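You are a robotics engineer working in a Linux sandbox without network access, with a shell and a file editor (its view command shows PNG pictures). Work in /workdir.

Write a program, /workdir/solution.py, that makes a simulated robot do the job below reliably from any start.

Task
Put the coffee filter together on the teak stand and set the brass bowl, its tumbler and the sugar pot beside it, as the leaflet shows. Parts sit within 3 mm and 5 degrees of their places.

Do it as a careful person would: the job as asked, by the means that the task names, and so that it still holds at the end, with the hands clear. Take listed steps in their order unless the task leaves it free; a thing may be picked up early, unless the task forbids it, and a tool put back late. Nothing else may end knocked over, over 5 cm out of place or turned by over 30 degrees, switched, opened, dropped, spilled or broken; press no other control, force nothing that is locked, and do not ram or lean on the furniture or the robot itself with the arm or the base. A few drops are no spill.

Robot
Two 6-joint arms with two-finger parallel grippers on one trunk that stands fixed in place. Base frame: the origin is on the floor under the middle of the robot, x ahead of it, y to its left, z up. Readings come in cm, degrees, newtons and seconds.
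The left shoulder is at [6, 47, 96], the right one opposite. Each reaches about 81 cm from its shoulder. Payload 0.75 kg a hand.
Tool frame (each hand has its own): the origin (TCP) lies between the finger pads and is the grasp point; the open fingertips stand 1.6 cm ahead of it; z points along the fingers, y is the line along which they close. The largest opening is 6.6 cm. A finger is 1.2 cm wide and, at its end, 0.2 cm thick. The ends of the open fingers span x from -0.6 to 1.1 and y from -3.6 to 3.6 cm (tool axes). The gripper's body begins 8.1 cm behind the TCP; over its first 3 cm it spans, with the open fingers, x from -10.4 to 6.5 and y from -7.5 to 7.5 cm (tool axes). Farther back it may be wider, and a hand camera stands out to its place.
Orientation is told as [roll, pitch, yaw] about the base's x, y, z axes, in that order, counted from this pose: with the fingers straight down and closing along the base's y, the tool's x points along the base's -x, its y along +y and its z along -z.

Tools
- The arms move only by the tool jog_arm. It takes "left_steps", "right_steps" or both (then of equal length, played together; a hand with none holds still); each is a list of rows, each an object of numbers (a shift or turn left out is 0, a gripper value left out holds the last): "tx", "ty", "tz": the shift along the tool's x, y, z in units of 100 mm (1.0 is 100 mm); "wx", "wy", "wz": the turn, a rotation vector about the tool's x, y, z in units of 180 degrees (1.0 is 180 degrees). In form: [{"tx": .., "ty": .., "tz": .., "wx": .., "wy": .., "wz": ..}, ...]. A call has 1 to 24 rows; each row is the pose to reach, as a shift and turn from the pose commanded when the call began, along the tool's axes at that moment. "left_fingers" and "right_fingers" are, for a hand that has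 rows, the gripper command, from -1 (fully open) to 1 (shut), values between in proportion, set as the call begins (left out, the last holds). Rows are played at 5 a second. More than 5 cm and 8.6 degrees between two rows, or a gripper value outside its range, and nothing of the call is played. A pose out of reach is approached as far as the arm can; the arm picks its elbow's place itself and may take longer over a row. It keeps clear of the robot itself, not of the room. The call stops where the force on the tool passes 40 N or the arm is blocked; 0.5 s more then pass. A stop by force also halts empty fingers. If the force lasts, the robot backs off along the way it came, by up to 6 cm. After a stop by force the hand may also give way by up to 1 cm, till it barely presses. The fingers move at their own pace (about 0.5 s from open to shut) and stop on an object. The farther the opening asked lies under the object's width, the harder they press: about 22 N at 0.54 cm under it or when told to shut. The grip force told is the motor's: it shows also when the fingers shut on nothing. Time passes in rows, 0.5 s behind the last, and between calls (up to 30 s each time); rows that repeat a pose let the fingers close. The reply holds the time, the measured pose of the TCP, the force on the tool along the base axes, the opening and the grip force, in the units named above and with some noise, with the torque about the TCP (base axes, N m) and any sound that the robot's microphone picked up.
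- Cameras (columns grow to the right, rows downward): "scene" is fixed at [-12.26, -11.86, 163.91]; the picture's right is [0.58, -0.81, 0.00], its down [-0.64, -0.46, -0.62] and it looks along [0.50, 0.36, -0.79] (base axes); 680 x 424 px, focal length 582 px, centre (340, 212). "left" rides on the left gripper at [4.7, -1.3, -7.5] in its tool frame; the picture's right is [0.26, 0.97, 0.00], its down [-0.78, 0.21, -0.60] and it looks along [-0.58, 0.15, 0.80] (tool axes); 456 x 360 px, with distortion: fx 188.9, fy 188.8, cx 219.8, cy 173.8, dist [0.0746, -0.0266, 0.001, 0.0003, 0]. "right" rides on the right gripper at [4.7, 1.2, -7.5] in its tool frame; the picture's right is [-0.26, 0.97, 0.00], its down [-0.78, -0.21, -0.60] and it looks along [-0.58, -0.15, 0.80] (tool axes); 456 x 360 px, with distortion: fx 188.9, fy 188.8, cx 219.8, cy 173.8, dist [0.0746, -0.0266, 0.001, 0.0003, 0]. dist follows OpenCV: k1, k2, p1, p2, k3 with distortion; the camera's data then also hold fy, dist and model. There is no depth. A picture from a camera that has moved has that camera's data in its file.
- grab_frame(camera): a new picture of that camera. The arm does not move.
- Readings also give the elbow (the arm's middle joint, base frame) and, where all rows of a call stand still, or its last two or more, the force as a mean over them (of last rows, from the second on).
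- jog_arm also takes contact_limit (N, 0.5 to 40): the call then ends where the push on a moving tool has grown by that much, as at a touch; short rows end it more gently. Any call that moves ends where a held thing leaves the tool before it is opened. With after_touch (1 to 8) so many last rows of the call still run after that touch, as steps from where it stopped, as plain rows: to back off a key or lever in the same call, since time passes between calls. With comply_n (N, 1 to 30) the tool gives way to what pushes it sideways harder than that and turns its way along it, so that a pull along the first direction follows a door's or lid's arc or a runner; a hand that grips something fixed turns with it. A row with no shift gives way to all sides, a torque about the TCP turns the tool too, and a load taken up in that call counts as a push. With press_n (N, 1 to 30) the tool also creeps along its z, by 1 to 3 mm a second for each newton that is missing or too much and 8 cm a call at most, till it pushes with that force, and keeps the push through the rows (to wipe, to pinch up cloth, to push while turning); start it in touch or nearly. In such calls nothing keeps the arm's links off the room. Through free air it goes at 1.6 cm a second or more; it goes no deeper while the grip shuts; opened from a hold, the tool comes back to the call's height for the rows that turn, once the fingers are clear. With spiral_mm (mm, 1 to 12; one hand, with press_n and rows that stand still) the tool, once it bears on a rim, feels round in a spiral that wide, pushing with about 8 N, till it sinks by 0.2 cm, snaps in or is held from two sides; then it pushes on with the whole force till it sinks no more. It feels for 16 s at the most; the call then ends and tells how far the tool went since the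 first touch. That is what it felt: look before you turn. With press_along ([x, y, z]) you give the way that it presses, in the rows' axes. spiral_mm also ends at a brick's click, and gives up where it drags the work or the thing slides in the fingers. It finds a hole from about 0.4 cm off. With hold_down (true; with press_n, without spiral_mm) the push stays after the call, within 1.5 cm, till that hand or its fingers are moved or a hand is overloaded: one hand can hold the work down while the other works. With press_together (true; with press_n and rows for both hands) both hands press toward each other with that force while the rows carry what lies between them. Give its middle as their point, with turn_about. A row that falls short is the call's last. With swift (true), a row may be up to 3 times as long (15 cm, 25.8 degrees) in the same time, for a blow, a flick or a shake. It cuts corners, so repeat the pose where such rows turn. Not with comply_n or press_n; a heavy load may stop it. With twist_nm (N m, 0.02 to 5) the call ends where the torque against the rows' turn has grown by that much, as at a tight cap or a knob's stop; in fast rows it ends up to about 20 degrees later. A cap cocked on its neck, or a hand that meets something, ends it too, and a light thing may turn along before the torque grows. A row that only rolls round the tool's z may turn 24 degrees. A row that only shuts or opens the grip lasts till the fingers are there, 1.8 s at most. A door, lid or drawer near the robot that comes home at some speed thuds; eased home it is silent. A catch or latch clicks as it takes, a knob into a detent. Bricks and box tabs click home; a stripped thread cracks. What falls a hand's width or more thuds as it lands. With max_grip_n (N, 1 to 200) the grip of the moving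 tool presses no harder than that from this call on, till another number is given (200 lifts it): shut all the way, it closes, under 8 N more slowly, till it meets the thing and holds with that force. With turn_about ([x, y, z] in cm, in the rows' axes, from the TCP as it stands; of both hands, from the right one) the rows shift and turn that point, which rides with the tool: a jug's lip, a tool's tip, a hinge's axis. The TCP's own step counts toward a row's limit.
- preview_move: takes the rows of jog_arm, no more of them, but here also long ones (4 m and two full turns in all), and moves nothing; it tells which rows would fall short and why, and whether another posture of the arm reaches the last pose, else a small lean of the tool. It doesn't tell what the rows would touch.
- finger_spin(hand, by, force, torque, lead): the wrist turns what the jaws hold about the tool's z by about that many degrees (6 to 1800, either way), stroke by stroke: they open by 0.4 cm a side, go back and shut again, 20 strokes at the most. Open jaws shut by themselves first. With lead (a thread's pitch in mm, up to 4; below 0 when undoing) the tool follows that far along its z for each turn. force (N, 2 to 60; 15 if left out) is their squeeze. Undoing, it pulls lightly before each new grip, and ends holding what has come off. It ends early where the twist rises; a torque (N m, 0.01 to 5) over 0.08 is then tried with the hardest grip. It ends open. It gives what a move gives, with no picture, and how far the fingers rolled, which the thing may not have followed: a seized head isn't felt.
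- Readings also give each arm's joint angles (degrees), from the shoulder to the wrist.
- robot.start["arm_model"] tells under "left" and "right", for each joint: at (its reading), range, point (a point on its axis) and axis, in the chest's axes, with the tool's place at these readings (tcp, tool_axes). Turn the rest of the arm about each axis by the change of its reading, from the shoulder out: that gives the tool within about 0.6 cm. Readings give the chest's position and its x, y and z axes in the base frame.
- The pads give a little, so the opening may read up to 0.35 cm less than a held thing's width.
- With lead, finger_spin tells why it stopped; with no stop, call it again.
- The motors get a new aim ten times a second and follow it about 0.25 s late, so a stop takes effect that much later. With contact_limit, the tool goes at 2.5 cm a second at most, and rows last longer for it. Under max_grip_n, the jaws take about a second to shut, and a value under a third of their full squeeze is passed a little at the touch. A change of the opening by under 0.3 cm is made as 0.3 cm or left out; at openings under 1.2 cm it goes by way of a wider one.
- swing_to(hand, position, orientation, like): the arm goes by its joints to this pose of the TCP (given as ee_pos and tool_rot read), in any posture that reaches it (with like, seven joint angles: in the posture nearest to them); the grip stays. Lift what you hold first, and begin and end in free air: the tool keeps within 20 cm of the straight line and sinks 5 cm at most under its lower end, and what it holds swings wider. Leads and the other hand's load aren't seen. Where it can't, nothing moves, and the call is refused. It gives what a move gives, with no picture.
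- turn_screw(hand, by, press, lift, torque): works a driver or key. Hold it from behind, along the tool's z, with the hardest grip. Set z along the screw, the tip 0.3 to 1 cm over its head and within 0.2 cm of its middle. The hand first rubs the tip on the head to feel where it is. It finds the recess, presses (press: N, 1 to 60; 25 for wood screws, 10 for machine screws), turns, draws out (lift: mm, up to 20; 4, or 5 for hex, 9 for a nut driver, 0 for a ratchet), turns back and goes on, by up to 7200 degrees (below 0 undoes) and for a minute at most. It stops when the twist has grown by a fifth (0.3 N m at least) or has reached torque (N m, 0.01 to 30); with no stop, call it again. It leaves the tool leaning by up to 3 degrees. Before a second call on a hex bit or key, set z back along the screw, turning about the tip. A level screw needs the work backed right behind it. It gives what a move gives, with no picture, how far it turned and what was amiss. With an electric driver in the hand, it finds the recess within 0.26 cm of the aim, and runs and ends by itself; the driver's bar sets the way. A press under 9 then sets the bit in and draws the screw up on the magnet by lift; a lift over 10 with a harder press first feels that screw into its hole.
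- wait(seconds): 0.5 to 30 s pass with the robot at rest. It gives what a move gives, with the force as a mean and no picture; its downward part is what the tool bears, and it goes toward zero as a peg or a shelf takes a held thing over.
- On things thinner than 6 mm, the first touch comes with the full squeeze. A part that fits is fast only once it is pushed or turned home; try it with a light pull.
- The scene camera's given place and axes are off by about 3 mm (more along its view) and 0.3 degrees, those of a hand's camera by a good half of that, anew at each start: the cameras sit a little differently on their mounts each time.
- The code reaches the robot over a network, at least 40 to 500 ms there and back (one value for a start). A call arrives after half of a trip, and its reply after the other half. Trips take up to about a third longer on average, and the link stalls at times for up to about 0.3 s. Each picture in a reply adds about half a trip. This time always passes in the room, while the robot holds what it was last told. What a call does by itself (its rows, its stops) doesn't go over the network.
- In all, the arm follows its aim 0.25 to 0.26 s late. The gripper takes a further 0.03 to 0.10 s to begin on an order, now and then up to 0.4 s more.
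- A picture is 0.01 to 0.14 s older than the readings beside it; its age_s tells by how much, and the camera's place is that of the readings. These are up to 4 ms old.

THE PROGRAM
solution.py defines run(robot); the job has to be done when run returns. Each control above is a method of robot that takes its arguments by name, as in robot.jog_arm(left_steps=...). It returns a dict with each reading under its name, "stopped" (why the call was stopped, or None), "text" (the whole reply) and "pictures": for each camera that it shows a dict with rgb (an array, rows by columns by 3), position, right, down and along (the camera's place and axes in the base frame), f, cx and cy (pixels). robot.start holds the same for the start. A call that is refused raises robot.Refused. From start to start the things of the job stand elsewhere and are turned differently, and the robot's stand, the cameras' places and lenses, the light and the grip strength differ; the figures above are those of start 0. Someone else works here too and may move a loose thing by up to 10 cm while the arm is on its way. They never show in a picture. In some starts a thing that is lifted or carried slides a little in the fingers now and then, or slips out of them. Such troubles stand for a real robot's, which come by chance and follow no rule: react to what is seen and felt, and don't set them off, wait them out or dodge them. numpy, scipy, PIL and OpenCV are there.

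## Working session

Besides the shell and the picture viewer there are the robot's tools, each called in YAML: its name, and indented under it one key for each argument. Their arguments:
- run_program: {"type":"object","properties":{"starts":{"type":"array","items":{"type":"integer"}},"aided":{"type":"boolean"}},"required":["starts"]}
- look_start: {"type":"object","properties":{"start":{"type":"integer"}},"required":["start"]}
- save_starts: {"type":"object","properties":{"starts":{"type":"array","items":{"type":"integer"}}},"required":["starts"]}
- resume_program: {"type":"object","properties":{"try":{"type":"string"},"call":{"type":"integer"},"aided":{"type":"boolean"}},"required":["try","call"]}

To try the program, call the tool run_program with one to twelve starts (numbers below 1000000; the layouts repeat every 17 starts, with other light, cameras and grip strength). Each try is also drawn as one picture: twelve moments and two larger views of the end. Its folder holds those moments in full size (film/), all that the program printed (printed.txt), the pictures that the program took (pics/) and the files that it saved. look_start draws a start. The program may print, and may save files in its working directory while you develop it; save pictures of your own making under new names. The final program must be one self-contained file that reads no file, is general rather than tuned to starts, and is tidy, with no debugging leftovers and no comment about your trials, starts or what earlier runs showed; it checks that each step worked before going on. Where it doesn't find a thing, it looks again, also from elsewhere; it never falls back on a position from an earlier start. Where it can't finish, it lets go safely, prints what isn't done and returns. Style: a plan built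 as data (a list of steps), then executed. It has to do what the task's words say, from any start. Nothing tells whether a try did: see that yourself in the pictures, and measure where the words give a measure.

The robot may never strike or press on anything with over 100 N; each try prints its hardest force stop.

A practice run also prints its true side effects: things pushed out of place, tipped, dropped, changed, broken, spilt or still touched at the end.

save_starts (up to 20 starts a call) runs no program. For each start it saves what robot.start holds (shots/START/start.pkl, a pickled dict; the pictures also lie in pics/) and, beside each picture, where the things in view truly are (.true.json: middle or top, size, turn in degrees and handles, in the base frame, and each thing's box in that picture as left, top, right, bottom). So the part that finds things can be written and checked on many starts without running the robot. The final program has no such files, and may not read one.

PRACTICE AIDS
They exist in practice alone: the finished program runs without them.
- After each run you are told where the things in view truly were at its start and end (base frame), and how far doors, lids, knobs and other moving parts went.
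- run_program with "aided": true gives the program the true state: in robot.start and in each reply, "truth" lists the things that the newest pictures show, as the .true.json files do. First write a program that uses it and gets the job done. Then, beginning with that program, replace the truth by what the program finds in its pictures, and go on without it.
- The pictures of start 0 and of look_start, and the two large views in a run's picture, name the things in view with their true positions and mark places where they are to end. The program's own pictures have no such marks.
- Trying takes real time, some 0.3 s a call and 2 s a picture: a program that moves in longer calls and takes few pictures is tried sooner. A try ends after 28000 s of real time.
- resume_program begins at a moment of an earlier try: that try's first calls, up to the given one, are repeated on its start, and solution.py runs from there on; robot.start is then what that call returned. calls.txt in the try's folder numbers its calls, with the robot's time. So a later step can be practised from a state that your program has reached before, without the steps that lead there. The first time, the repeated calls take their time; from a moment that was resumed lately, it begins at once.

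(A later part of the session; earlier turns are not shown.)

```bash
cd /workdir; ls; wc -l src/*; cat src/1_geometry* src/2_things*
```

```text
dev
pics
runs
shots
solution.py
src
start0
  120 src/1_geometry.py
  267 src/2_things.py
  188 src/3_vision.py
  118 src/4_search.py
  231 src/5_arm.py
  170 src/6_planning.py
  278 src/7_workplace.py
  145 src/8_handling.py
  198 src/9_job.py
 1715 total
"""Put the coffee filter together on its stand and set bowl, tumbler and sugar pot beside it.

The stand is the reference for everything: each picture of it tells where the camera, and so
the soft arm, truly is.  Parts are found by colour and outline, measured by fitting their edges,
measured again in the hand, and lowered into their seats in small corrected moves.
Lengths are in cm, angles in degrees, places in the base frame.
"""
import copy
import itertools
import operator
from collections import Counter, namedtuple
from contextlib import suppress
from functools import partial

import cv2
import numpy as np
from scipy.linalg import block_diag
from scipy.ndimage import gaussian_filter1d
from scipy.spatial.transform import Rotation

TABLE = 76.0
WIDE_OPEN = 6.6
HOVER = 5.5
HEADROOM = 1.2
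FINGERTIP = 1.6
UP = np.array([0.0, 0.0, 1.0])
FINGERS_DOWN = np.diag([-1.0, 1.0, -1.0])


class Trouble(Exception):
    """Something did not work out; the step may be tried again."""


# ---------------------------------------------------------------------------------- geometry

def turn(degrees):
    """Rotation matrices of rotation vectors."""
    flat = Rotation.from_rotvec(np.radians(degrees).reshape(-1, 3))
    return flat.as_matrix().reshape(np.shape(degrees) + (3,))


def angles(rotation):
    """Rotation vectors of rotation matrices."""
    flat = Rotation.from_matrix(rotation.reshape(-1, 3, 3))
    return np.degrees(flat.as_rotvec()).reshape(rotation.shape[:-1])


def frame(place, rotation=np.eye(3)):
    matrix = np.zeros(np.broadcast_shapes(np.shape(place)[:-1], rotation.shape[:-2]) + (4, 4))
    matrix[..., :3, :3], matrix[..., :3, 3], matrix[..., 3, 3] = rotation, place, 1
    return matrix


def nudge(step):
    """The frame of a shift and a rotation vector."""
    return frame(step[..., :3], turn(step[..., 3:6]))


def step_of(matrix):
    return np.concatenate([matrix[..., :3, 3], angles(matrix[..., :3, :3])], -1)


def inverse(matrix):
    return np.linalg.inv(matrix)


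def carry(matrix, points):
    """Points of a frame, told in the frame around it."""
    return points @ np.swapaxes(matrix[..., :3, :3], -1, -2) + matrix[..., None, :3, 3]


def tool_frame(pose):
    """The frame of [x, y, z, roll, pitch, yaw], as the robot counts these."""
    pose = np.asarray(pose, float)
    flat = Rotation.from_euler('xyz', pose[..., 3:].reshape(-1, 3), degrees=True)
    return frame(pose[..., :3], flat.as_matrix().reshape(pose.shape[:-1] + (3, 3)) @ FINGERS_DOWN)


def tool_pose(matrix):
    flat = Rotation.from_matrix(matrix[..., :3, :3].reshape(-1, 3, 3) @ FINGERS_DOWN)
    places = matrix[..., :3, 3]
    return np.concatenate([places, flat.as_euler('xyz', degrees=True).reshape(places.shape)], -1)


def wound(poses, yaw):
    """The same poses with their yaws counted to within half a turn of this one."""
    return poses + np.multiply.outer(np.round((yaw - poses[..., 5]) / 360), [0, 0, 0, 0, 0, 360])


def length(vectors):
    return np.linalg.norm(vectors, axis=-1)


def unit(vectors):
    return vectors / (length(vectors)[..., None] + 1e-12)


def tilt_of(matrix):
    return np.degrees(np.arccos(np.clip(matrix[..., 2, 2], -1, 1)))


def raised(poses, height):
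    return poses + np.multiply.outer(height, [0, 0, 1, 0, 0, 0])


def bearing(vectors):
    return np.degrees(np.arctan2(vectors[..., 1], vectors[..., 0]))


def flat_on_table(matrix):
    return frame(np.r_[matrix[:2, 3], TABLE], turn(UP * bearing(matrix[:3, 0])))


def ring(radius, z, count=72, centre=(0, 0)):
    """A closed anticlockwise polygon."""
    angle = np.linspace(0, 2 * np.pi, count + 1)
    return np.c_[centre[0] + radius * np.cos(angle), centre[1] + radius * np.sin(angle),
                 np.full(count + 1, z)]


# ------------------------------------------------------------------------------------ things

class Shape:
    """Something that can be fitted to a picture; eyes and points are told in its own frame."""

    def edges(self, eye, held):
        """Pairs of a polyline and a sign: 1 if it is brighter to its left, -1 if darker, or 0."""
        raise NotImplementedError

    def hides(self, points, eye, margin):
        return np.zeros(len(points), bool)


class Stand(Shape):
    name = 'teak stand'
    corner = half_depth, half_width, height = 5.0, 14.0, 1.8
    recesses = {'left': (9.6, 3.1), 'middle': (0.0, 3.58), 'right': (-9.6, 2.78)}

    def edges(self, eye, held):
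        corners = np.array([[-1, -1, 1], [1, -1, 1], [1, 1, 1], [-1, 1, 1]]) * self.corner
        sides = [(np.linspace(start, end, int(2.2 * length(end - start))), 1)
                 for start, end in zip(corners, np.roll(corners, -1, 0))]
        return sides + [(ring(radius, self.height - 0.05, 60, (0, y)), -1)
                        for y, radius in self.recesses.values()]


class Grip:
    """How a part is held: by its outside, knob or wall, which is `width` wide, at a height on
    the part and `depth` behind the fingertips, the hand leaning by no more than `lean`.

    Fingers that are rolled by `roll` touch a wall under its lip too.
    """
    PLAY = {'outside': [0.25, 0.04, 0.25, 0.4, 2, 0.4], 'knob': [0.2, 0.05, 0.2, 1.2, 2, 1.2],
            'wall': [0.25, 0.15, 0.25, 3, 3, 2]}

    def __init__(self, kind, width, height, depth=FINGERTIP, roll=0, lean=40):
        self.kind, self.width, self.height = kind, width, height
        self.depth, self.roll, self.lean = depth, roll, lean
        self.contact, self.play = np.array([0.28, 0, FINGERTIP - depth]), self.PLAY[kind]
        lip, self.sides = (depth / 4, (-1, 1)) if kind == 'wall' else (0, (0,))
        self.gape, self.slack = np.minimum(width + lip + np.array([2.0, 1.1]), WIDE_OPEN)

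    def fits(self, opening):
        return -min(0.4, self.width / 2) < opening - self.width < 0.4

    def slides(self, hold, down):
        """The frames that a part may pass through on its way out of the fingers.

        A pinched wall swings round as its lip nears the fingertips, until it hangs by the lip.
        """
        down = unit(down * [1, 0, 1])
        if self.kind != 'wall':
            return frame(np.outer(np.arange(0.7, 3.6, 0.7), down)) @ hold
        left = np.r_[np.arange(self.depth - 0.7, 1, -0.7), 0.8, 0.45, 0.25, 0.12, 0.02]
        swing = np.degrees(np.arctan(0.45 / left) - np.arctan(0.45 / self.depth))
        swing = turn(np.outer(swing, np.cross([0, np.sign(hold[1, 3]), 0], down)))
        lips = self.contact + np.outer(self.depth - left, down)
        return frame(lips, swing) @ frame(-self.contact) @ hold

    def before_fingers(self, points, side):
        """For points of a part held on this side of the TCP: which finger can't hide them."""
        if self.kind == 'wall':
            return np.tile([side > 0, side < 0], (len(points), 1))
        return np.tile((points[:, 2:] > self.height) | (self.kind == 'outside'), 2)


class Turned(Shape):
    """A round shape whose `profile` lists (radius, height), with its grips, the best first."""

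    def __init__(self, name, colour, grips, profile):
        self.name, self.colour, self.grips = name, colour, grips
        self.profile = np.array(profile, float)
        self.radius, self.height = self.profile.max(0)
        self.hull = np.vstack([ring(radius, z, 8) for radius, z in profile])
        self.middle = self.height / 2 * UP

    def distance(self, points):
        """How far points are from the cylinder around it."""
        x, y, z = np.moveaxis(points - self.middle, -1, 0)
        return np.hypot(np.maximum(0, np.hypot(x, y) - self.radius),
                        np.maximum(0, np.abs(z) - self.height / 2))

    def tipped(self, tilt, axis):
        """Its frame when it is tilted about a level axis and just touches the level 0."""
        cos, sin = np.cos(np.radians(tilt)), np.sin(np.radians(tilt))
        return frame(UP * (self.profile @ [sin, -cos]).max(), turn(tilt * np.asarray(axis)))

    def resting(self, place, tilt, heading, spread):
        """It as a body that rests with its middle over a place, tilted towards a heading."""
        pose = self.tipped(tilt, turn(heading * UP)[:, 1])
        middle = carry(pose, self.middle[None])[0]
        return Body(self, frame(place - middle * [1, 1, 0]) @ pose, spread, place + middle * UP)


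class Part(Turned):
    """An upright part, which is recognised where its likeness is at least `sure`.

    `rings` lists (radius, height, bead, sign), where a bead is the radius of a rolled edge,
    negative for its inner outline; `held_rings` show instead where it mirrors the fingers.  One
    sees in down to `floor`.  `lying` tells the tilt at which it comes to rest if it falls over,
    and how it is gripped then.
    """

    def __init__(self, name, colour, sure, grips, profile, rings, held_rings=None, floor=np.inf,
                 lying=None):
        super().__init__(name, colour, grips, profile)
        self.sure, self.floor = sure, floor
        self.rings, self.held_rings = rings, held_rings or rings
        self.toppled = lying and Toppled(self, *lying)
        self.discs = np.vstack([np.linspace(low, high, 2 + int(high[1] - low[1]))
                                for low, high in zip(profile, profile[1:])])

    def leans(self, grip):
        """The angles between its axis and the fingers that may serve for a grip."""
        return range(10, -grip.lean - 1, -5)

    def clearance(self, grip):
        """How far the hand must rise from a grip to be clear of the part."""
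        return self.height - grip.height + grip.depth + 0.8

    def edges(self, eye, held):
        lines = []
        for radius, z, bead, sign in self.held_rings if held else self.rings:
            line = ring(radius, z, int(12 + 22 * radius))
            outward = np.cross(np.cross(UP, line), eye - line)
            lines.append((line + bead * unit(outward), sign))
        return lines

    def hides(self, points, eye, margin):
        radius, z = self.discs.T
        rise = eye[2] - points[:, 2:]
        share = (z - points[:, 2:]) / np.where(np.abs(rise) < 1e-6, 1e-6, rise)
        crossing = points[:, None, :2] + share[..., None] * (eye - points)[:, None, :2]
        beyond = length(crossing) - radius
        between = (z > points[:, 2:] + 0.3) & (share > 0) & (share < 1)
        looks_in = (points[:, 2] > self.floor) & ~(between & (beyond > -0.3)).any(1)
        return (between & (beyond < margin)).any(1) & ~looks_in


class Toppled(Turned):
    """A part that has fallen over, and shows its outline and the near halves of its rims."""

    def __init__(self, part, tilt, grip):
        super().__init__(part.name, 'brass' if part.colour == 'brass' else 'steel', [grip],
                         part.profile)
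        self.tilt = tilt

    def leans(self, grip):
        return np.outer([-1, 1], self.tilt + np.arange(-60, 11, 10)).ravel()

    def clearance(self, grip):
        return grip.width / 2 + grip.depth + 0.8

    def edges(self, eye, held):
        lines = [ring(radius, z, int(6 + 15 * radius)) for radius, z in self.profile]
        for low, high in zip(self.profile, self.profile[1:]):
            (radius, z), (flare, rise) = low, high - low
            if rise > 0.5:
                wall = np.linspace(low, high, int(3 * rise) + 3)[1:]
                cos = np.clip((radius + flare / rise * (eye[2] - z)) / length(eye[:2]), -1, 1)
                for angle in np.arctan2(eye[1], eye[0]) + np.arccos(cos) * np.array([-1, 1]):
                    lines.append(wall[:, [0, 0, 1]] * [np.cos(angle), np.sin(angle), 1])
        return [(line, 0) for line in lines]

    def hides(self, points, eye, margin):
        rays = points + np.multiply.outer(np.geomspace(0.1, 10, 40), unit(eye - points))
        radius = np.interp(rays[..., 2], *self.profile.T[::-1], left=-1, right=-1)
        return (length(rays[..., :2]) < radius + margin).any(0)


class Fingers(Shape):
    """The two fingers at an opening, in the tool's frame."""
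    outline = np.array([[[1.9, 2.225, -3.4], [0.845, 0.263, 1.6]],
                        [[0.8, 0.024, 1.6], [-0.2, 0.024, 1.6]],
                        [[-0.103, 0.012, 1.6], [-2.555, 0.664, -5.4]],
                        [[0.027, 0.254, -0.8], [-1.445, 0.645, -5.0]]])
    blade = np.array([[0.82, 0, 1.6], [0.85, 0.26, 1.6], [-0.15, 0, 1.6], [-0.15, 0.26, 1.6],
                      [2.2, 0.6, -5], [2.25, 2.85, -5], [-2.7, 0.7, -5.8], [-2.7, 2.9, -5.8]])
    root = np.array([[x, y, z] for y in (0, 2.9) for x, z in (
        (2.3, -4.4), (2.9, -5.2), (2.9, -6.2), (-1.3, -5.8), (-1.3, -8.5), (2, -8))])

    def __init__(self, opening):
        self.opening = opening

    def on_side(self, points, side):
        return (points + [0, self.opening / 2, 0]) * [1, side, 1]

    def edges(self, eye, held):
        return [(np.linspace(*self.on_side(edge, side), count)[2:-1], -side) for side in (-1, 1)
                for edge, count in zip(self.outline, (30, 16, 30, 20))]

    def hulls(self, side):
        return [self.on_side(hull, side) for hull in (self.blade, self.root)]


class Body:
    """A shape at a pose that is known to within a spread of shifts, and of turns about a pivot."""

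    def __init__(self, shape, pose, spread, pivot=None):
        self.shape, self.pose, self.spread, self.pivot = shape, pose, spread, pivot

    @property
    def place(self):
        return self.pose[:3, 3]

    def distance(self, points):
        return self.shape.distance(carry(inverse(self.pose), points))

    def moved(self, step):
        pivot = self.place if self.pivot is None else self.pivot
        return frame(pivot) @ nudge(step) @ frame(-pivot) @ self.pose


class Load(Body):
    """A part in the hand, in the tool's frame; `match` tells how well it showed there at first."""

    def __init__(self, shape, grip, hold):
        super().__init__(shape, hold, grip.play, grip.contact)
        self.grip, self.grasped, self.match = grip, hold, 1.0
        self.clearance = shape.clearance(grip)


STAND = Stand()
LOWER_POT = Part('lower pot', 'steel', 0.6,
                 [Grip('outside', 5.8, 3.4, lean=25), Grip('outside', 5.8, 4.6)],
                 profile=[(2.9, 0), (2.9, 6.0)],
                 rings=[(2.82, 5.92, 0.06, 1), (2.67, 5.92, -0.06, -1), (2.88, 0.08, 0, 1)],
                 lying=(90, Grip('outside', 5.6, 3.0)))
UPPER_POT = Part('upper pot', 'dark', 0.6,
                 [Grip('outside', 5.8, 4.6, lean=25), Grip('outside', 5.8, 5.8)],
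                 profile=[(2.5, 0), (2.5, 1.0), (2.9, 1.01), (2.9, 7.2)],
                 rings=[(2.79, 7.15, 0.06, 1), (2.63, 7.15, -0.06, -1)], floor=2.5,
                 lying=(90, Grip('outside', 5.6, 4.0)))
PLUNGER = Part('plunger', 'steel', 0.8, [Grip('knob', 1.2, 3.4, depth=1.1)],
               profile=[(2.45, 0), (2.45, 0.25), (0.2, 0.26), (0.2, 2.8), (0.6, 2.81), (0.6, 3.95)],
               rings=[(2.41, 0.25, 0.05, 1), (0.5, 3.75, 0.17, 0)],
               held_rings=[(2.41, 0.25, 0.05, 1), (0.56, 3.95, 0, 1)],
               lying=(117, Grip('knob', 1.2, 3.4, depth=0.35)))
LID = Part('lid', 'steel', 0.7, [Grip('knob', 1.7, 2.2, depth=0.5)],
           profile=[(3.17, 0), (3.1, 1.15), (0.85, 1.5), (0.85, 2.7)],
           rings=[(3.0, 1.23, 0.05, 1), (3.07, 0.33, 0.08, 1)],
           lying=(145, Grip('outside', 6.3, 0.5, depth=0.6)))
BOWL = Part('brass bowl', 'brass', 0.6, [Grip('wall', 0.55, 3.9, depth=2.55, roll=14, lean=30)],
            profile=[(3.35, 0), (3.95, 3.8), (4.4, 3.81), (4.4, 4.0)],
            rings=[(4.4, 4.0, 0, 1), (3.86, 3.97, 0, 0), (3.4, 0.1, 0, 0)])
TUMBLER = Part('brass tumbler', 'brass', 0.6, [Grip('wall', 0.5, 7.3, depth=3.1, roll=6, lean=15),
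                                               Grip('wall', 0.55, 7.3, depth=2.1, roll=12)],
               profile=[(2.05, 0), (2.8, 7.2), (3.2, 7.21), (3.2, 7.4)],
               rings=[(3.2, 7.4, 0, 1), (2.73, 7.38, 0, 0), (2.05, 0.04, 0, 0)],
               lying=(81, Grip('outside', 4.7, 4.3)))
SUGAR_POT = Part('sugar pot', 'white', 0.8, [Grip('outside', 5.2, 2.8)],
                 profile=[(2.6, 0), (2.6, 4.2)],
                 rings=[(2.48, 4.19, 0.1, 1), (2.58, 0.15, 0, 1)],
                 lying=(90, Grip('outside', 5.0, 2.3)))

# Each step sets a part into a recess of the stand, or onto the `seat` that stands in that recess.
# Its foot ends `level` above the table and is guided for the last `depth` of the way down.
Step = namedtuple('Step', 'part recess seat level depth')
PLAN = [Step(LOWER_POT, 'left', None, level=1.0, depth=0.8),
        Step(UPPER_POT, 'left', LOWER_POT, level=6.0, depth=1.0),
        Step(PLUNGER, 'left', UPPER_POT, level=9.0, depth=4.2),
        Step(LID, 'left', UPPER_POT, level=12.25, depth=0.95),
        Step(BOWL, 'middle', None, level=1.0, depth=0.8),
        Step(TUMBLER, 'middle', BOWL, level=1.4, depth=0.0),
        Step(SUGAR_POT, 'right', None, level=1.0, depth=0.8)]
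```

```bash
cd /workdir; cat src/3_vision* src/4_search*
```

```text
# ------------------------------------------------------------------------------------ vision

class Picture:
    """A picture with its lens; `pose` is the best knowledge of where it was taken from."""

    def __init__(self, data):
        self.rgb = data['rgb'].astype(np.float32)
        self.tone = cv2.GaussianBlur(np.sqrt(self.rgb + 4), (0, 0), 0.6)
        axes = np.array([data['right'], data['down'], data['along']]).T
        self.pose = frame(data['position'], Rotation.from_matrix(axes).as_matrix())
        self.focal = np.array([data['f'], data.get('fy', data['f'])])
        self.centre = np.array([data['cx'], data['cy']])
        self.distortion = data.get('dist', np.zeros(5))
        self.clear = np.zeros(self.rgb.shape[:2] + (2,), np.uint8)
        self.clear[3:-3, 3:-3] = 1

    def pixels(self, points):
        """Where points of the camera's frame show."""
        k1, k2, p1, p2 = self.distortion[:4]
        x, y = np.moveaxis(points[..., :2] / np.maximum(points[..., 2:], 0.05), -1, 0)
        r2 = np.minimum(x * x + y * y, 2.6)
        gain = 1 + k1 * r2 + k2 * r2 * r2
        x, y = np.clip(x, -9, 9), np.clip(y, -9, 9)
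        return self.centre + self.focal * np.stack(
            [x * gain + 2 * p1 * x * y + p2 * (r2 + 2 * x * x),
             y * gain + 2 * p2 * x * y + p1 * (r2 + 2 * y * y)], -1)

    def hide(self, corners, finger):
        """Marks a convex piece of a finger, given in the camera's frame, as blocking the view."""
        lines = np.linspace(corners[:, None], corners[None], 8).reshape(-1, 3)
        lines = lines[lines[:, 2] > 0.3]
        hull = cv2.convexHull(self.pixels(lines).round().astype(np.int32))
        mask = self.clear[..., finger].copy()
        cv2.fillConvexPoly(mask, hull, 0)
        self.clear[..., finger] = cv2.polylines(mask, [hull], True, 0, 7)

    def shows(self, pixels, before=False):
        """Which pixels show the room, or else a finger that the thing looked for lies before."""
        middle = np.array(self.rgb.shape[1::-1]) / 2
        return ((np.abs(pixels - middle) < middle - 3).all(-1)
                & ((sample(self.clear, pixels, cv2.INTER_NEAREST) > 0) | before).all(-1))


def sample(image, pixels, mode=cv2.INTER_LINEAR):
    return cv2.remap(image, pixels.astype(np.float32), None, mode)


class EdgeFit:
    """Moves a shape until its edges lie on those of a picture.

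    `view` maps a stack of parameter vectors to the shape's frames as the camera sees them, and
    `blockers` lists other shapes with such a frame.  A `held` shape is partly before the fingers.
    Afterwards `count` tells how many edge points show and `match` how well they fit, from 0 to 1.
    """

    def __init__(self, picture, shape, view, blockers=(), held=None):
        self.picture, self.shape, self.view = picture, shape, view
        self.blockers, self.held = blockers, held
        self.match, self.count = 0.0, 0

    @property
    def refuted(self):
        """Enough of the shape should show, but it doesn't."""
        return self.count > 30 and self.match < 0.4

    def linearise(self, values, root):
        """Lists the visible edge points and how each moves across its edge with the values."""
        views = self.view(np.vstack([values, values + 1e-3 * root.T]))
        eye = inverse(views[0])[:3, 3]
        lines = self.shape.edges(eye, bool(self.held))
        points = np.vstack([line[:-1] for line, _ in lines])
        ahead = np.vstack([line[:-1] + 0.01 * np.diff(line, axis=0) for line, _ in lines])
        signs = np.concatenate([np.full(len(line) - 1, sign) for line, sign in lines])
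        before = (self.held.grip.before_fingers(points, self.held.place[1]) if self.held
                  else np.zeros((len(points), 2), bool))
        seen = carry(views, points)
        pixels = self.picture.pixels(seen)
        along = self.picture.pixels(carry(views[0], ahead)) - pixels[0]
        normals = unit(along[:, ::-1] * [1, -1])
        slopes = ((pixels[1:] - pixels[0]) * normals).sum(-1).T / 1e-3
        shown = ((seen[0, :, 2] > 0.5 * length(seen[0])) & self.picture.shows(pixels[:1], before)[0]
                 & ~self.shape.hides(points, eye, -0.03))
        for other, view in self.blockers:
            back = inverse(view)
            shown &= ~other.hides(carry(back, seen[0]), back[:3, 3], 0.2)
        self.at, self.normals, self.slopes, self.signs, self.before = (
            column[shown] for column in (pixels[0], normals, slopes, signs, before))

    def contrast(self, reach):
        """The edge strength at half-pixel offsets across each edge point."""
        offsets = np.arange(-reach - 0.75, reach + 0.76, 0.5)
        across = self.at[:, None] + offsets[:, None] * self.normals[:, None]
        sideways = 1.2 * self.normals[:, None, ::-1] * [1, -1]
        tone = sum(sample(self.picture.tone, across + k * sideways, cv2.INTER_CUBIC)
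                   for k in (-1, 0, 1))
        slope = (tone[:, 3:] - tone[:, :-3]) / 4.5
        usable = self.picture.shows((across[:, 3:] + across[:, :-3]) / 2, self.before[:, None])
        usable &= self.signs[:, None] * slope[..., 1] >= 0
        return offsets[:-3] + 0.75, length(slope) * usable

    def search(self, scale, start):
        """Samples ever narrower clouds of changes for the one with the most edge under it."""
        reach = 3 * scale * np.percentile(length(self.slopes), 90)
        _, weights, axes = np.linalg.svd(self.slopes, full_matrices=False)
        axes = axes[scale * weights > 0.15 * np.sqrt(len(self.slopes))]
        if reach < 3 or not len(axes):
            return 0
        offsets, strength = self.contrast(int(min(reach, 45)) + 2)
        strength = strength / (strength + 0.5)
        slopes, rows = self.slopes @ axes.T, np.arange(len(self.slopes))
        mean, cloud = np.zeros(len(axes)), np.eye(len(axes)) * scale ** 2
        random = np.random.default_rng(0)
        for _ in range(8):
            blur = np.sqrt(np.median(((slopes @ cloud) * slopes).sum(1)))
            smooth = gaussian_filter1d(strength, max(0.5, 0.5 * blur), axis=1)
            trials = random.multivariate_normal(mean, cloud, 2000)
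            columns = np.clip(((trials @ slopes.T - offsets[0]) * 2).round(), 0, len(offsets) - 1)
            scores = smooth[rows, columns.astype(int)].sum(1)
            costs = 0.3 * (length(start + trials @ axes) / max(scale, 1)) ** 2
            best = trials[np.argsort(costs - scores)[:60]]
            mean, cloud = best.mean(0), 1.3 * np.atleast_2d(np.cov(best.T))
        return mean @ axes

    def refine(self, reach, start):
        """A robust least-squares step towards the nearest edges."""
        offsets, strength = self.contrast(reach + 0.5)
        rows, last = np.arange(len(strength)), len(offsets) - 2
        peak = np.clip((strength * np.exp(-0.5 * (offsets / reach) ** 2)).argmax(1), 1, last)
        for _ in range(2):
            before, here, after = (strength[rows, peak + k] for k in (-1, 0, 1))
            peak = np.clip(peak + (after > here) - (before > here), 1, last)
        before, here, after = (strength[rows, peak + k] for k in (-1, 0, 1))
        trust = (here >= np.maximum(np.maximum(before, after), 0.15)) * here / (here + 0.4)
        bend = np.minimum(before - 2 * here + after, -1e-6)
        found = offsets[peak] + 0.25 * (before - after) / bend
        change = np.zeros(len(start))
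        for _ in range(5):
            misses = found - self.slopes @ change
            weights = trust * np.clip(1 - (misses / reach) ** 2, 0, 1) ** 2 / 0.7 ** 2
            self.information = self.slopes.T @ (weights[:, None] * self.slopes) + np.eye(len(start))
            change = np.linalg.solve(self.information, self.slopes.T @ (weights * found) - start)
        self.support = trust * (np.abs(misses) < 1)
        return change

    def solve(self, values, covariance, rounds=((0.3,), (1, 0.3), (2.5, 0.8, 0.3))):
        """The best values and their covariance, looked for near first and then farther off."""
        variances, axes = np.linalg.eigh(covariance)
        root = (axes * np.sqrt(np.abs(variances)))[:, variances > 1e-10]
        best, result = -np.inf, (values, covariance)
        for scales in rounds:
            moved = np.zeros(root.shape[1])
            for stage, size in ([(self.search, scale) for scale in scales]
                                + [(self.refine, reach) for reach in (2.5, 2, 1.5, 1.5)]):
                self.linearise(values + root @ moved, root)
                if len(self.slopes) < 12:
                    break
                moved += stage(size, moved)
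            else:
                score = (self.support - 0.3).sum() - 0.2 * moved @ moved
                if score > best:
                    best, self.count = score, len(self.slopes)
                    self.match = self.support.sum() / (self.count + 5)
                    result = values + root @ moved, root @ np.linalg.solve(self.information, root.T)
            if self.count < 30:
                break
        return result


class JointFit(EdgeFit):
    """Fits a body to several pictures at once."""

    def __init__(self, pictures, body, others):
        super().__init__(None, body.shape, body.moved)
        rooms = [inverse(picture.pose) for picture in pictures]
        self.fits = [EdgeFit(picture, body.shape, lambda steps, room=room: room @ body.moved(steps),
                             [(other.shape, room @ other.pose) for other in others])
                     for picture, room in zip(pictures, rooms)]

    def linearise(self, values, root):
        for fit in self.fits:
            fit.linearise(values, root)
        self.slopes = np.vstack([fit.slopes for fit in self.fits])

    def contrast(self, reach):
        offsets, strengths = zip(*(fit.contrast(reach) for fit in self.fits if len(fit.slopes)))
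        return offsets[0], np.vstack(strengths)


def ramp(values, low, high):
    return np.clip((values - low) / (high - low), 0, 1)


class TopView:
    """A picture laid flat on a level plane over the table, with its colours told apart."""
    per_cm = 3
    grid = np.moveaxis(np.mgrid[12:80:1 / per_cm, -50:62:1 / per_cm], 0, -1)

    def __init__(self, picture, height):
        self.picture = picture
        seen = carry(inverse(picture.pose), self.points(height))
        self.pixels = picture.pixels(seen).astype(np.float32)
        self.known = (picture.shows(self.pixels) & (seen[..., 2] > 0.5 * length(seen))).astype(np.float32)
        rgb = sample(cv2.GaussianBlur(picture.rgb, (0, 0), 0.7), self.pixels)
        red, green, blue = np.moveaxis(rgb, -1, 0)
        warmth = (red - blue) / (np.maximum(red, blue) + 3)
        hue = (green - blue) / np.maximum(red - blue, 2)
        wood = (warmth > 0.3) & (hue < 0.35) & (self.known > 0)
        light = green / (np.median(red[wood]) if wood.any() else 80)
        grey = ramp(np.abs(warmth + 0.07), 0.4, 0.25)
        self.colours = {
            'teak': ramp(warmth, 0.12, 0.25) * ramp(warmth, 0.85, 0.7)
            * ramp(hue, 0.27, 0.38) * ramp(hue, 0.72, 0.6),
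            'brass': ramp(warmth, 0.6, 0.78) * ramp(hue, 0.3, 0.42),
            'steel': grey * ramp(light, 0.2, 0.4),
            'dark': ramp(light, 0.4, 0.2) * ramp(warmth, 0.6, 0.4),
            'white': grey * ramp(light, 0.9, 1.5)}

    @classmethod
    def points(cls, height):
        return np.dstack([cls.grid, np.full(cls.grid.shape[:2], TABLE + height)])

    def offsets(self, reach):
        count = int(reach * self.per_cm)
        return np.mgrid[-count:count + 1, -count:count + 1] / self.per_cm

    def mean(self, values, region):
        """The mean over a region round every place; what isn't seen counts as zero."""
        return cv2.filter2D((values * self.known).astype(np.float32), -1,
                            (region / region.sum()).astype(np.float32),
                            borderType=cv2.BORDER_CONSTANT)

    def shifted(self, layer, offset):
        matrix = np.c_[np.eye(2), -offset[::-1] * self.per_cm]
        return cv2.warpAffine(layer, matrix, layer.shape[1::-1])

    def rim(self, radius):
        """How much brighter it is inside a circle round every place than outside, from -1 to 1."""
        tone, total = np.log(self.picture.rgb[..., 1] + 12), 0
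        for direction in ring(1, 0, 24)[:-1, :2]:
            inner, outer = (sample(tone, self.shifted(self.pixels, direction * (radius + gap)))
                            for gap in (-0.17, 0.17))
            total += np.tanh((inner - outer) / 0.25) * self.shifted(self.known, direction * radius)
        return total / 24


def stand_guesses(picture):
    """Poses of the stand that the teak colour suggests, the likeliest first."""
    view = TopView(picture, STAND.height)
    teak, (x, y) = view.colours['teak'], view.offsets(18)
    guesses = []
    for yaw in range(-90, 90, 5):
        cos, sin = np.cos(np.radians(yaw)), np.sin(np.radians(yaw))
        beyond = np.maximum(np.abs(cos * x + sin * y) - STAND.half_depth,
                            np.abs(cos * y - sin * x) - STAND.half_width)
        score = (view.mean(teak - 0.3, beyond < 0)
                 - view.mean(teak - 0.3, (beyond > 0.5) & (beyond < 3)))
        best = np.unravel_index(score.argmax(), score.shape)
        guesses.append((score[best], frame(np.r_[view.grid[best], TABLE], turn(UP * yaw))))
    return sorted(guesses, key=lambda guess: -guess[0])


def likeness(picture, part, level):
    """How much every place looks like the part standing at a level, and how much is in view."""
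    height = part.rings[0][1]
    rims = [radius + bead for radius, z, bead, _ in part.rings if abs(z - height) < 0.3]
    radius = rims[0]
    view = TopView(picture, level + height)
    distance = np.hypot(*view.offsets(radius + 2))
    colour = view.colours[part.colour]
    score = np.mean([sign * view.rim(size) for size, sign in zip(rims, (1, -1))], 0)
    score += 0.6 * view.mean(colour - 0.5, distance < rims[-1] - 0.25)
    if part.colour != 'dark':
        score -= 0.3 * view.mean(colour, (distance > radius + 0.4) & (distance < radius + 1.2))
    if part is LID:
        knob = TopView(picture, level + part.height - 0.4)
        score += 0.4 * (knob.mean(knob.colours['dark'], distance < 0.7)
                        - 0.5 * knob.mean(1, distance < 0.7))
    return cv2.dilate(score.astype(np.float32), None), view.mean(1, distance < radius + 0.5)


def patchiness(picture, shape):
    """How much every place is the middle of a patch of a shape's colour, and how much is in view."""
    view = TopView(picture, 0.8 * shape.radius)
    distance, colour = np.hypot(*view.offsets(6)), view.colours[shape.colour]
    around = view.mean(colour, (distance > 4.5) & (distance < 6))
    return view.mean(colour, distance < 2) - 0.6 * around, view.mean(1, distance < 2)


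def pooled(maps):
    """The mean of several pictures' scores, each given with its shares in view."""
    scores, shares = np.sum(maps, 0)
    return scores / np.maximum(shares + 0.1, 1)


def foot_evidence(picture, body):
    """Positive if the foot of a lying pot, and not its mouth, mirrors the reddish table."""
    view, evidence = inverse(picture.pose) @ body.pose, 0
    for z, outward in ((0, -1), (body.shape.height, 1)):
        facing = outward * unit(inverse(view)[:3, 3] - z * UP)[2]
        pixels = picture.pixels(carry(view, ring(body.shape.radius / 2, z, 8)))[None]
        if facing > 0.15 and picture.shows(pixels).all():
            red, green, _ = np.median(sample(picture.rgb, pixels)[0], 0)
            evidence -= outward * facing * ((red - green) / (red + 3) - 0.28 * facing)
    return evidence
```

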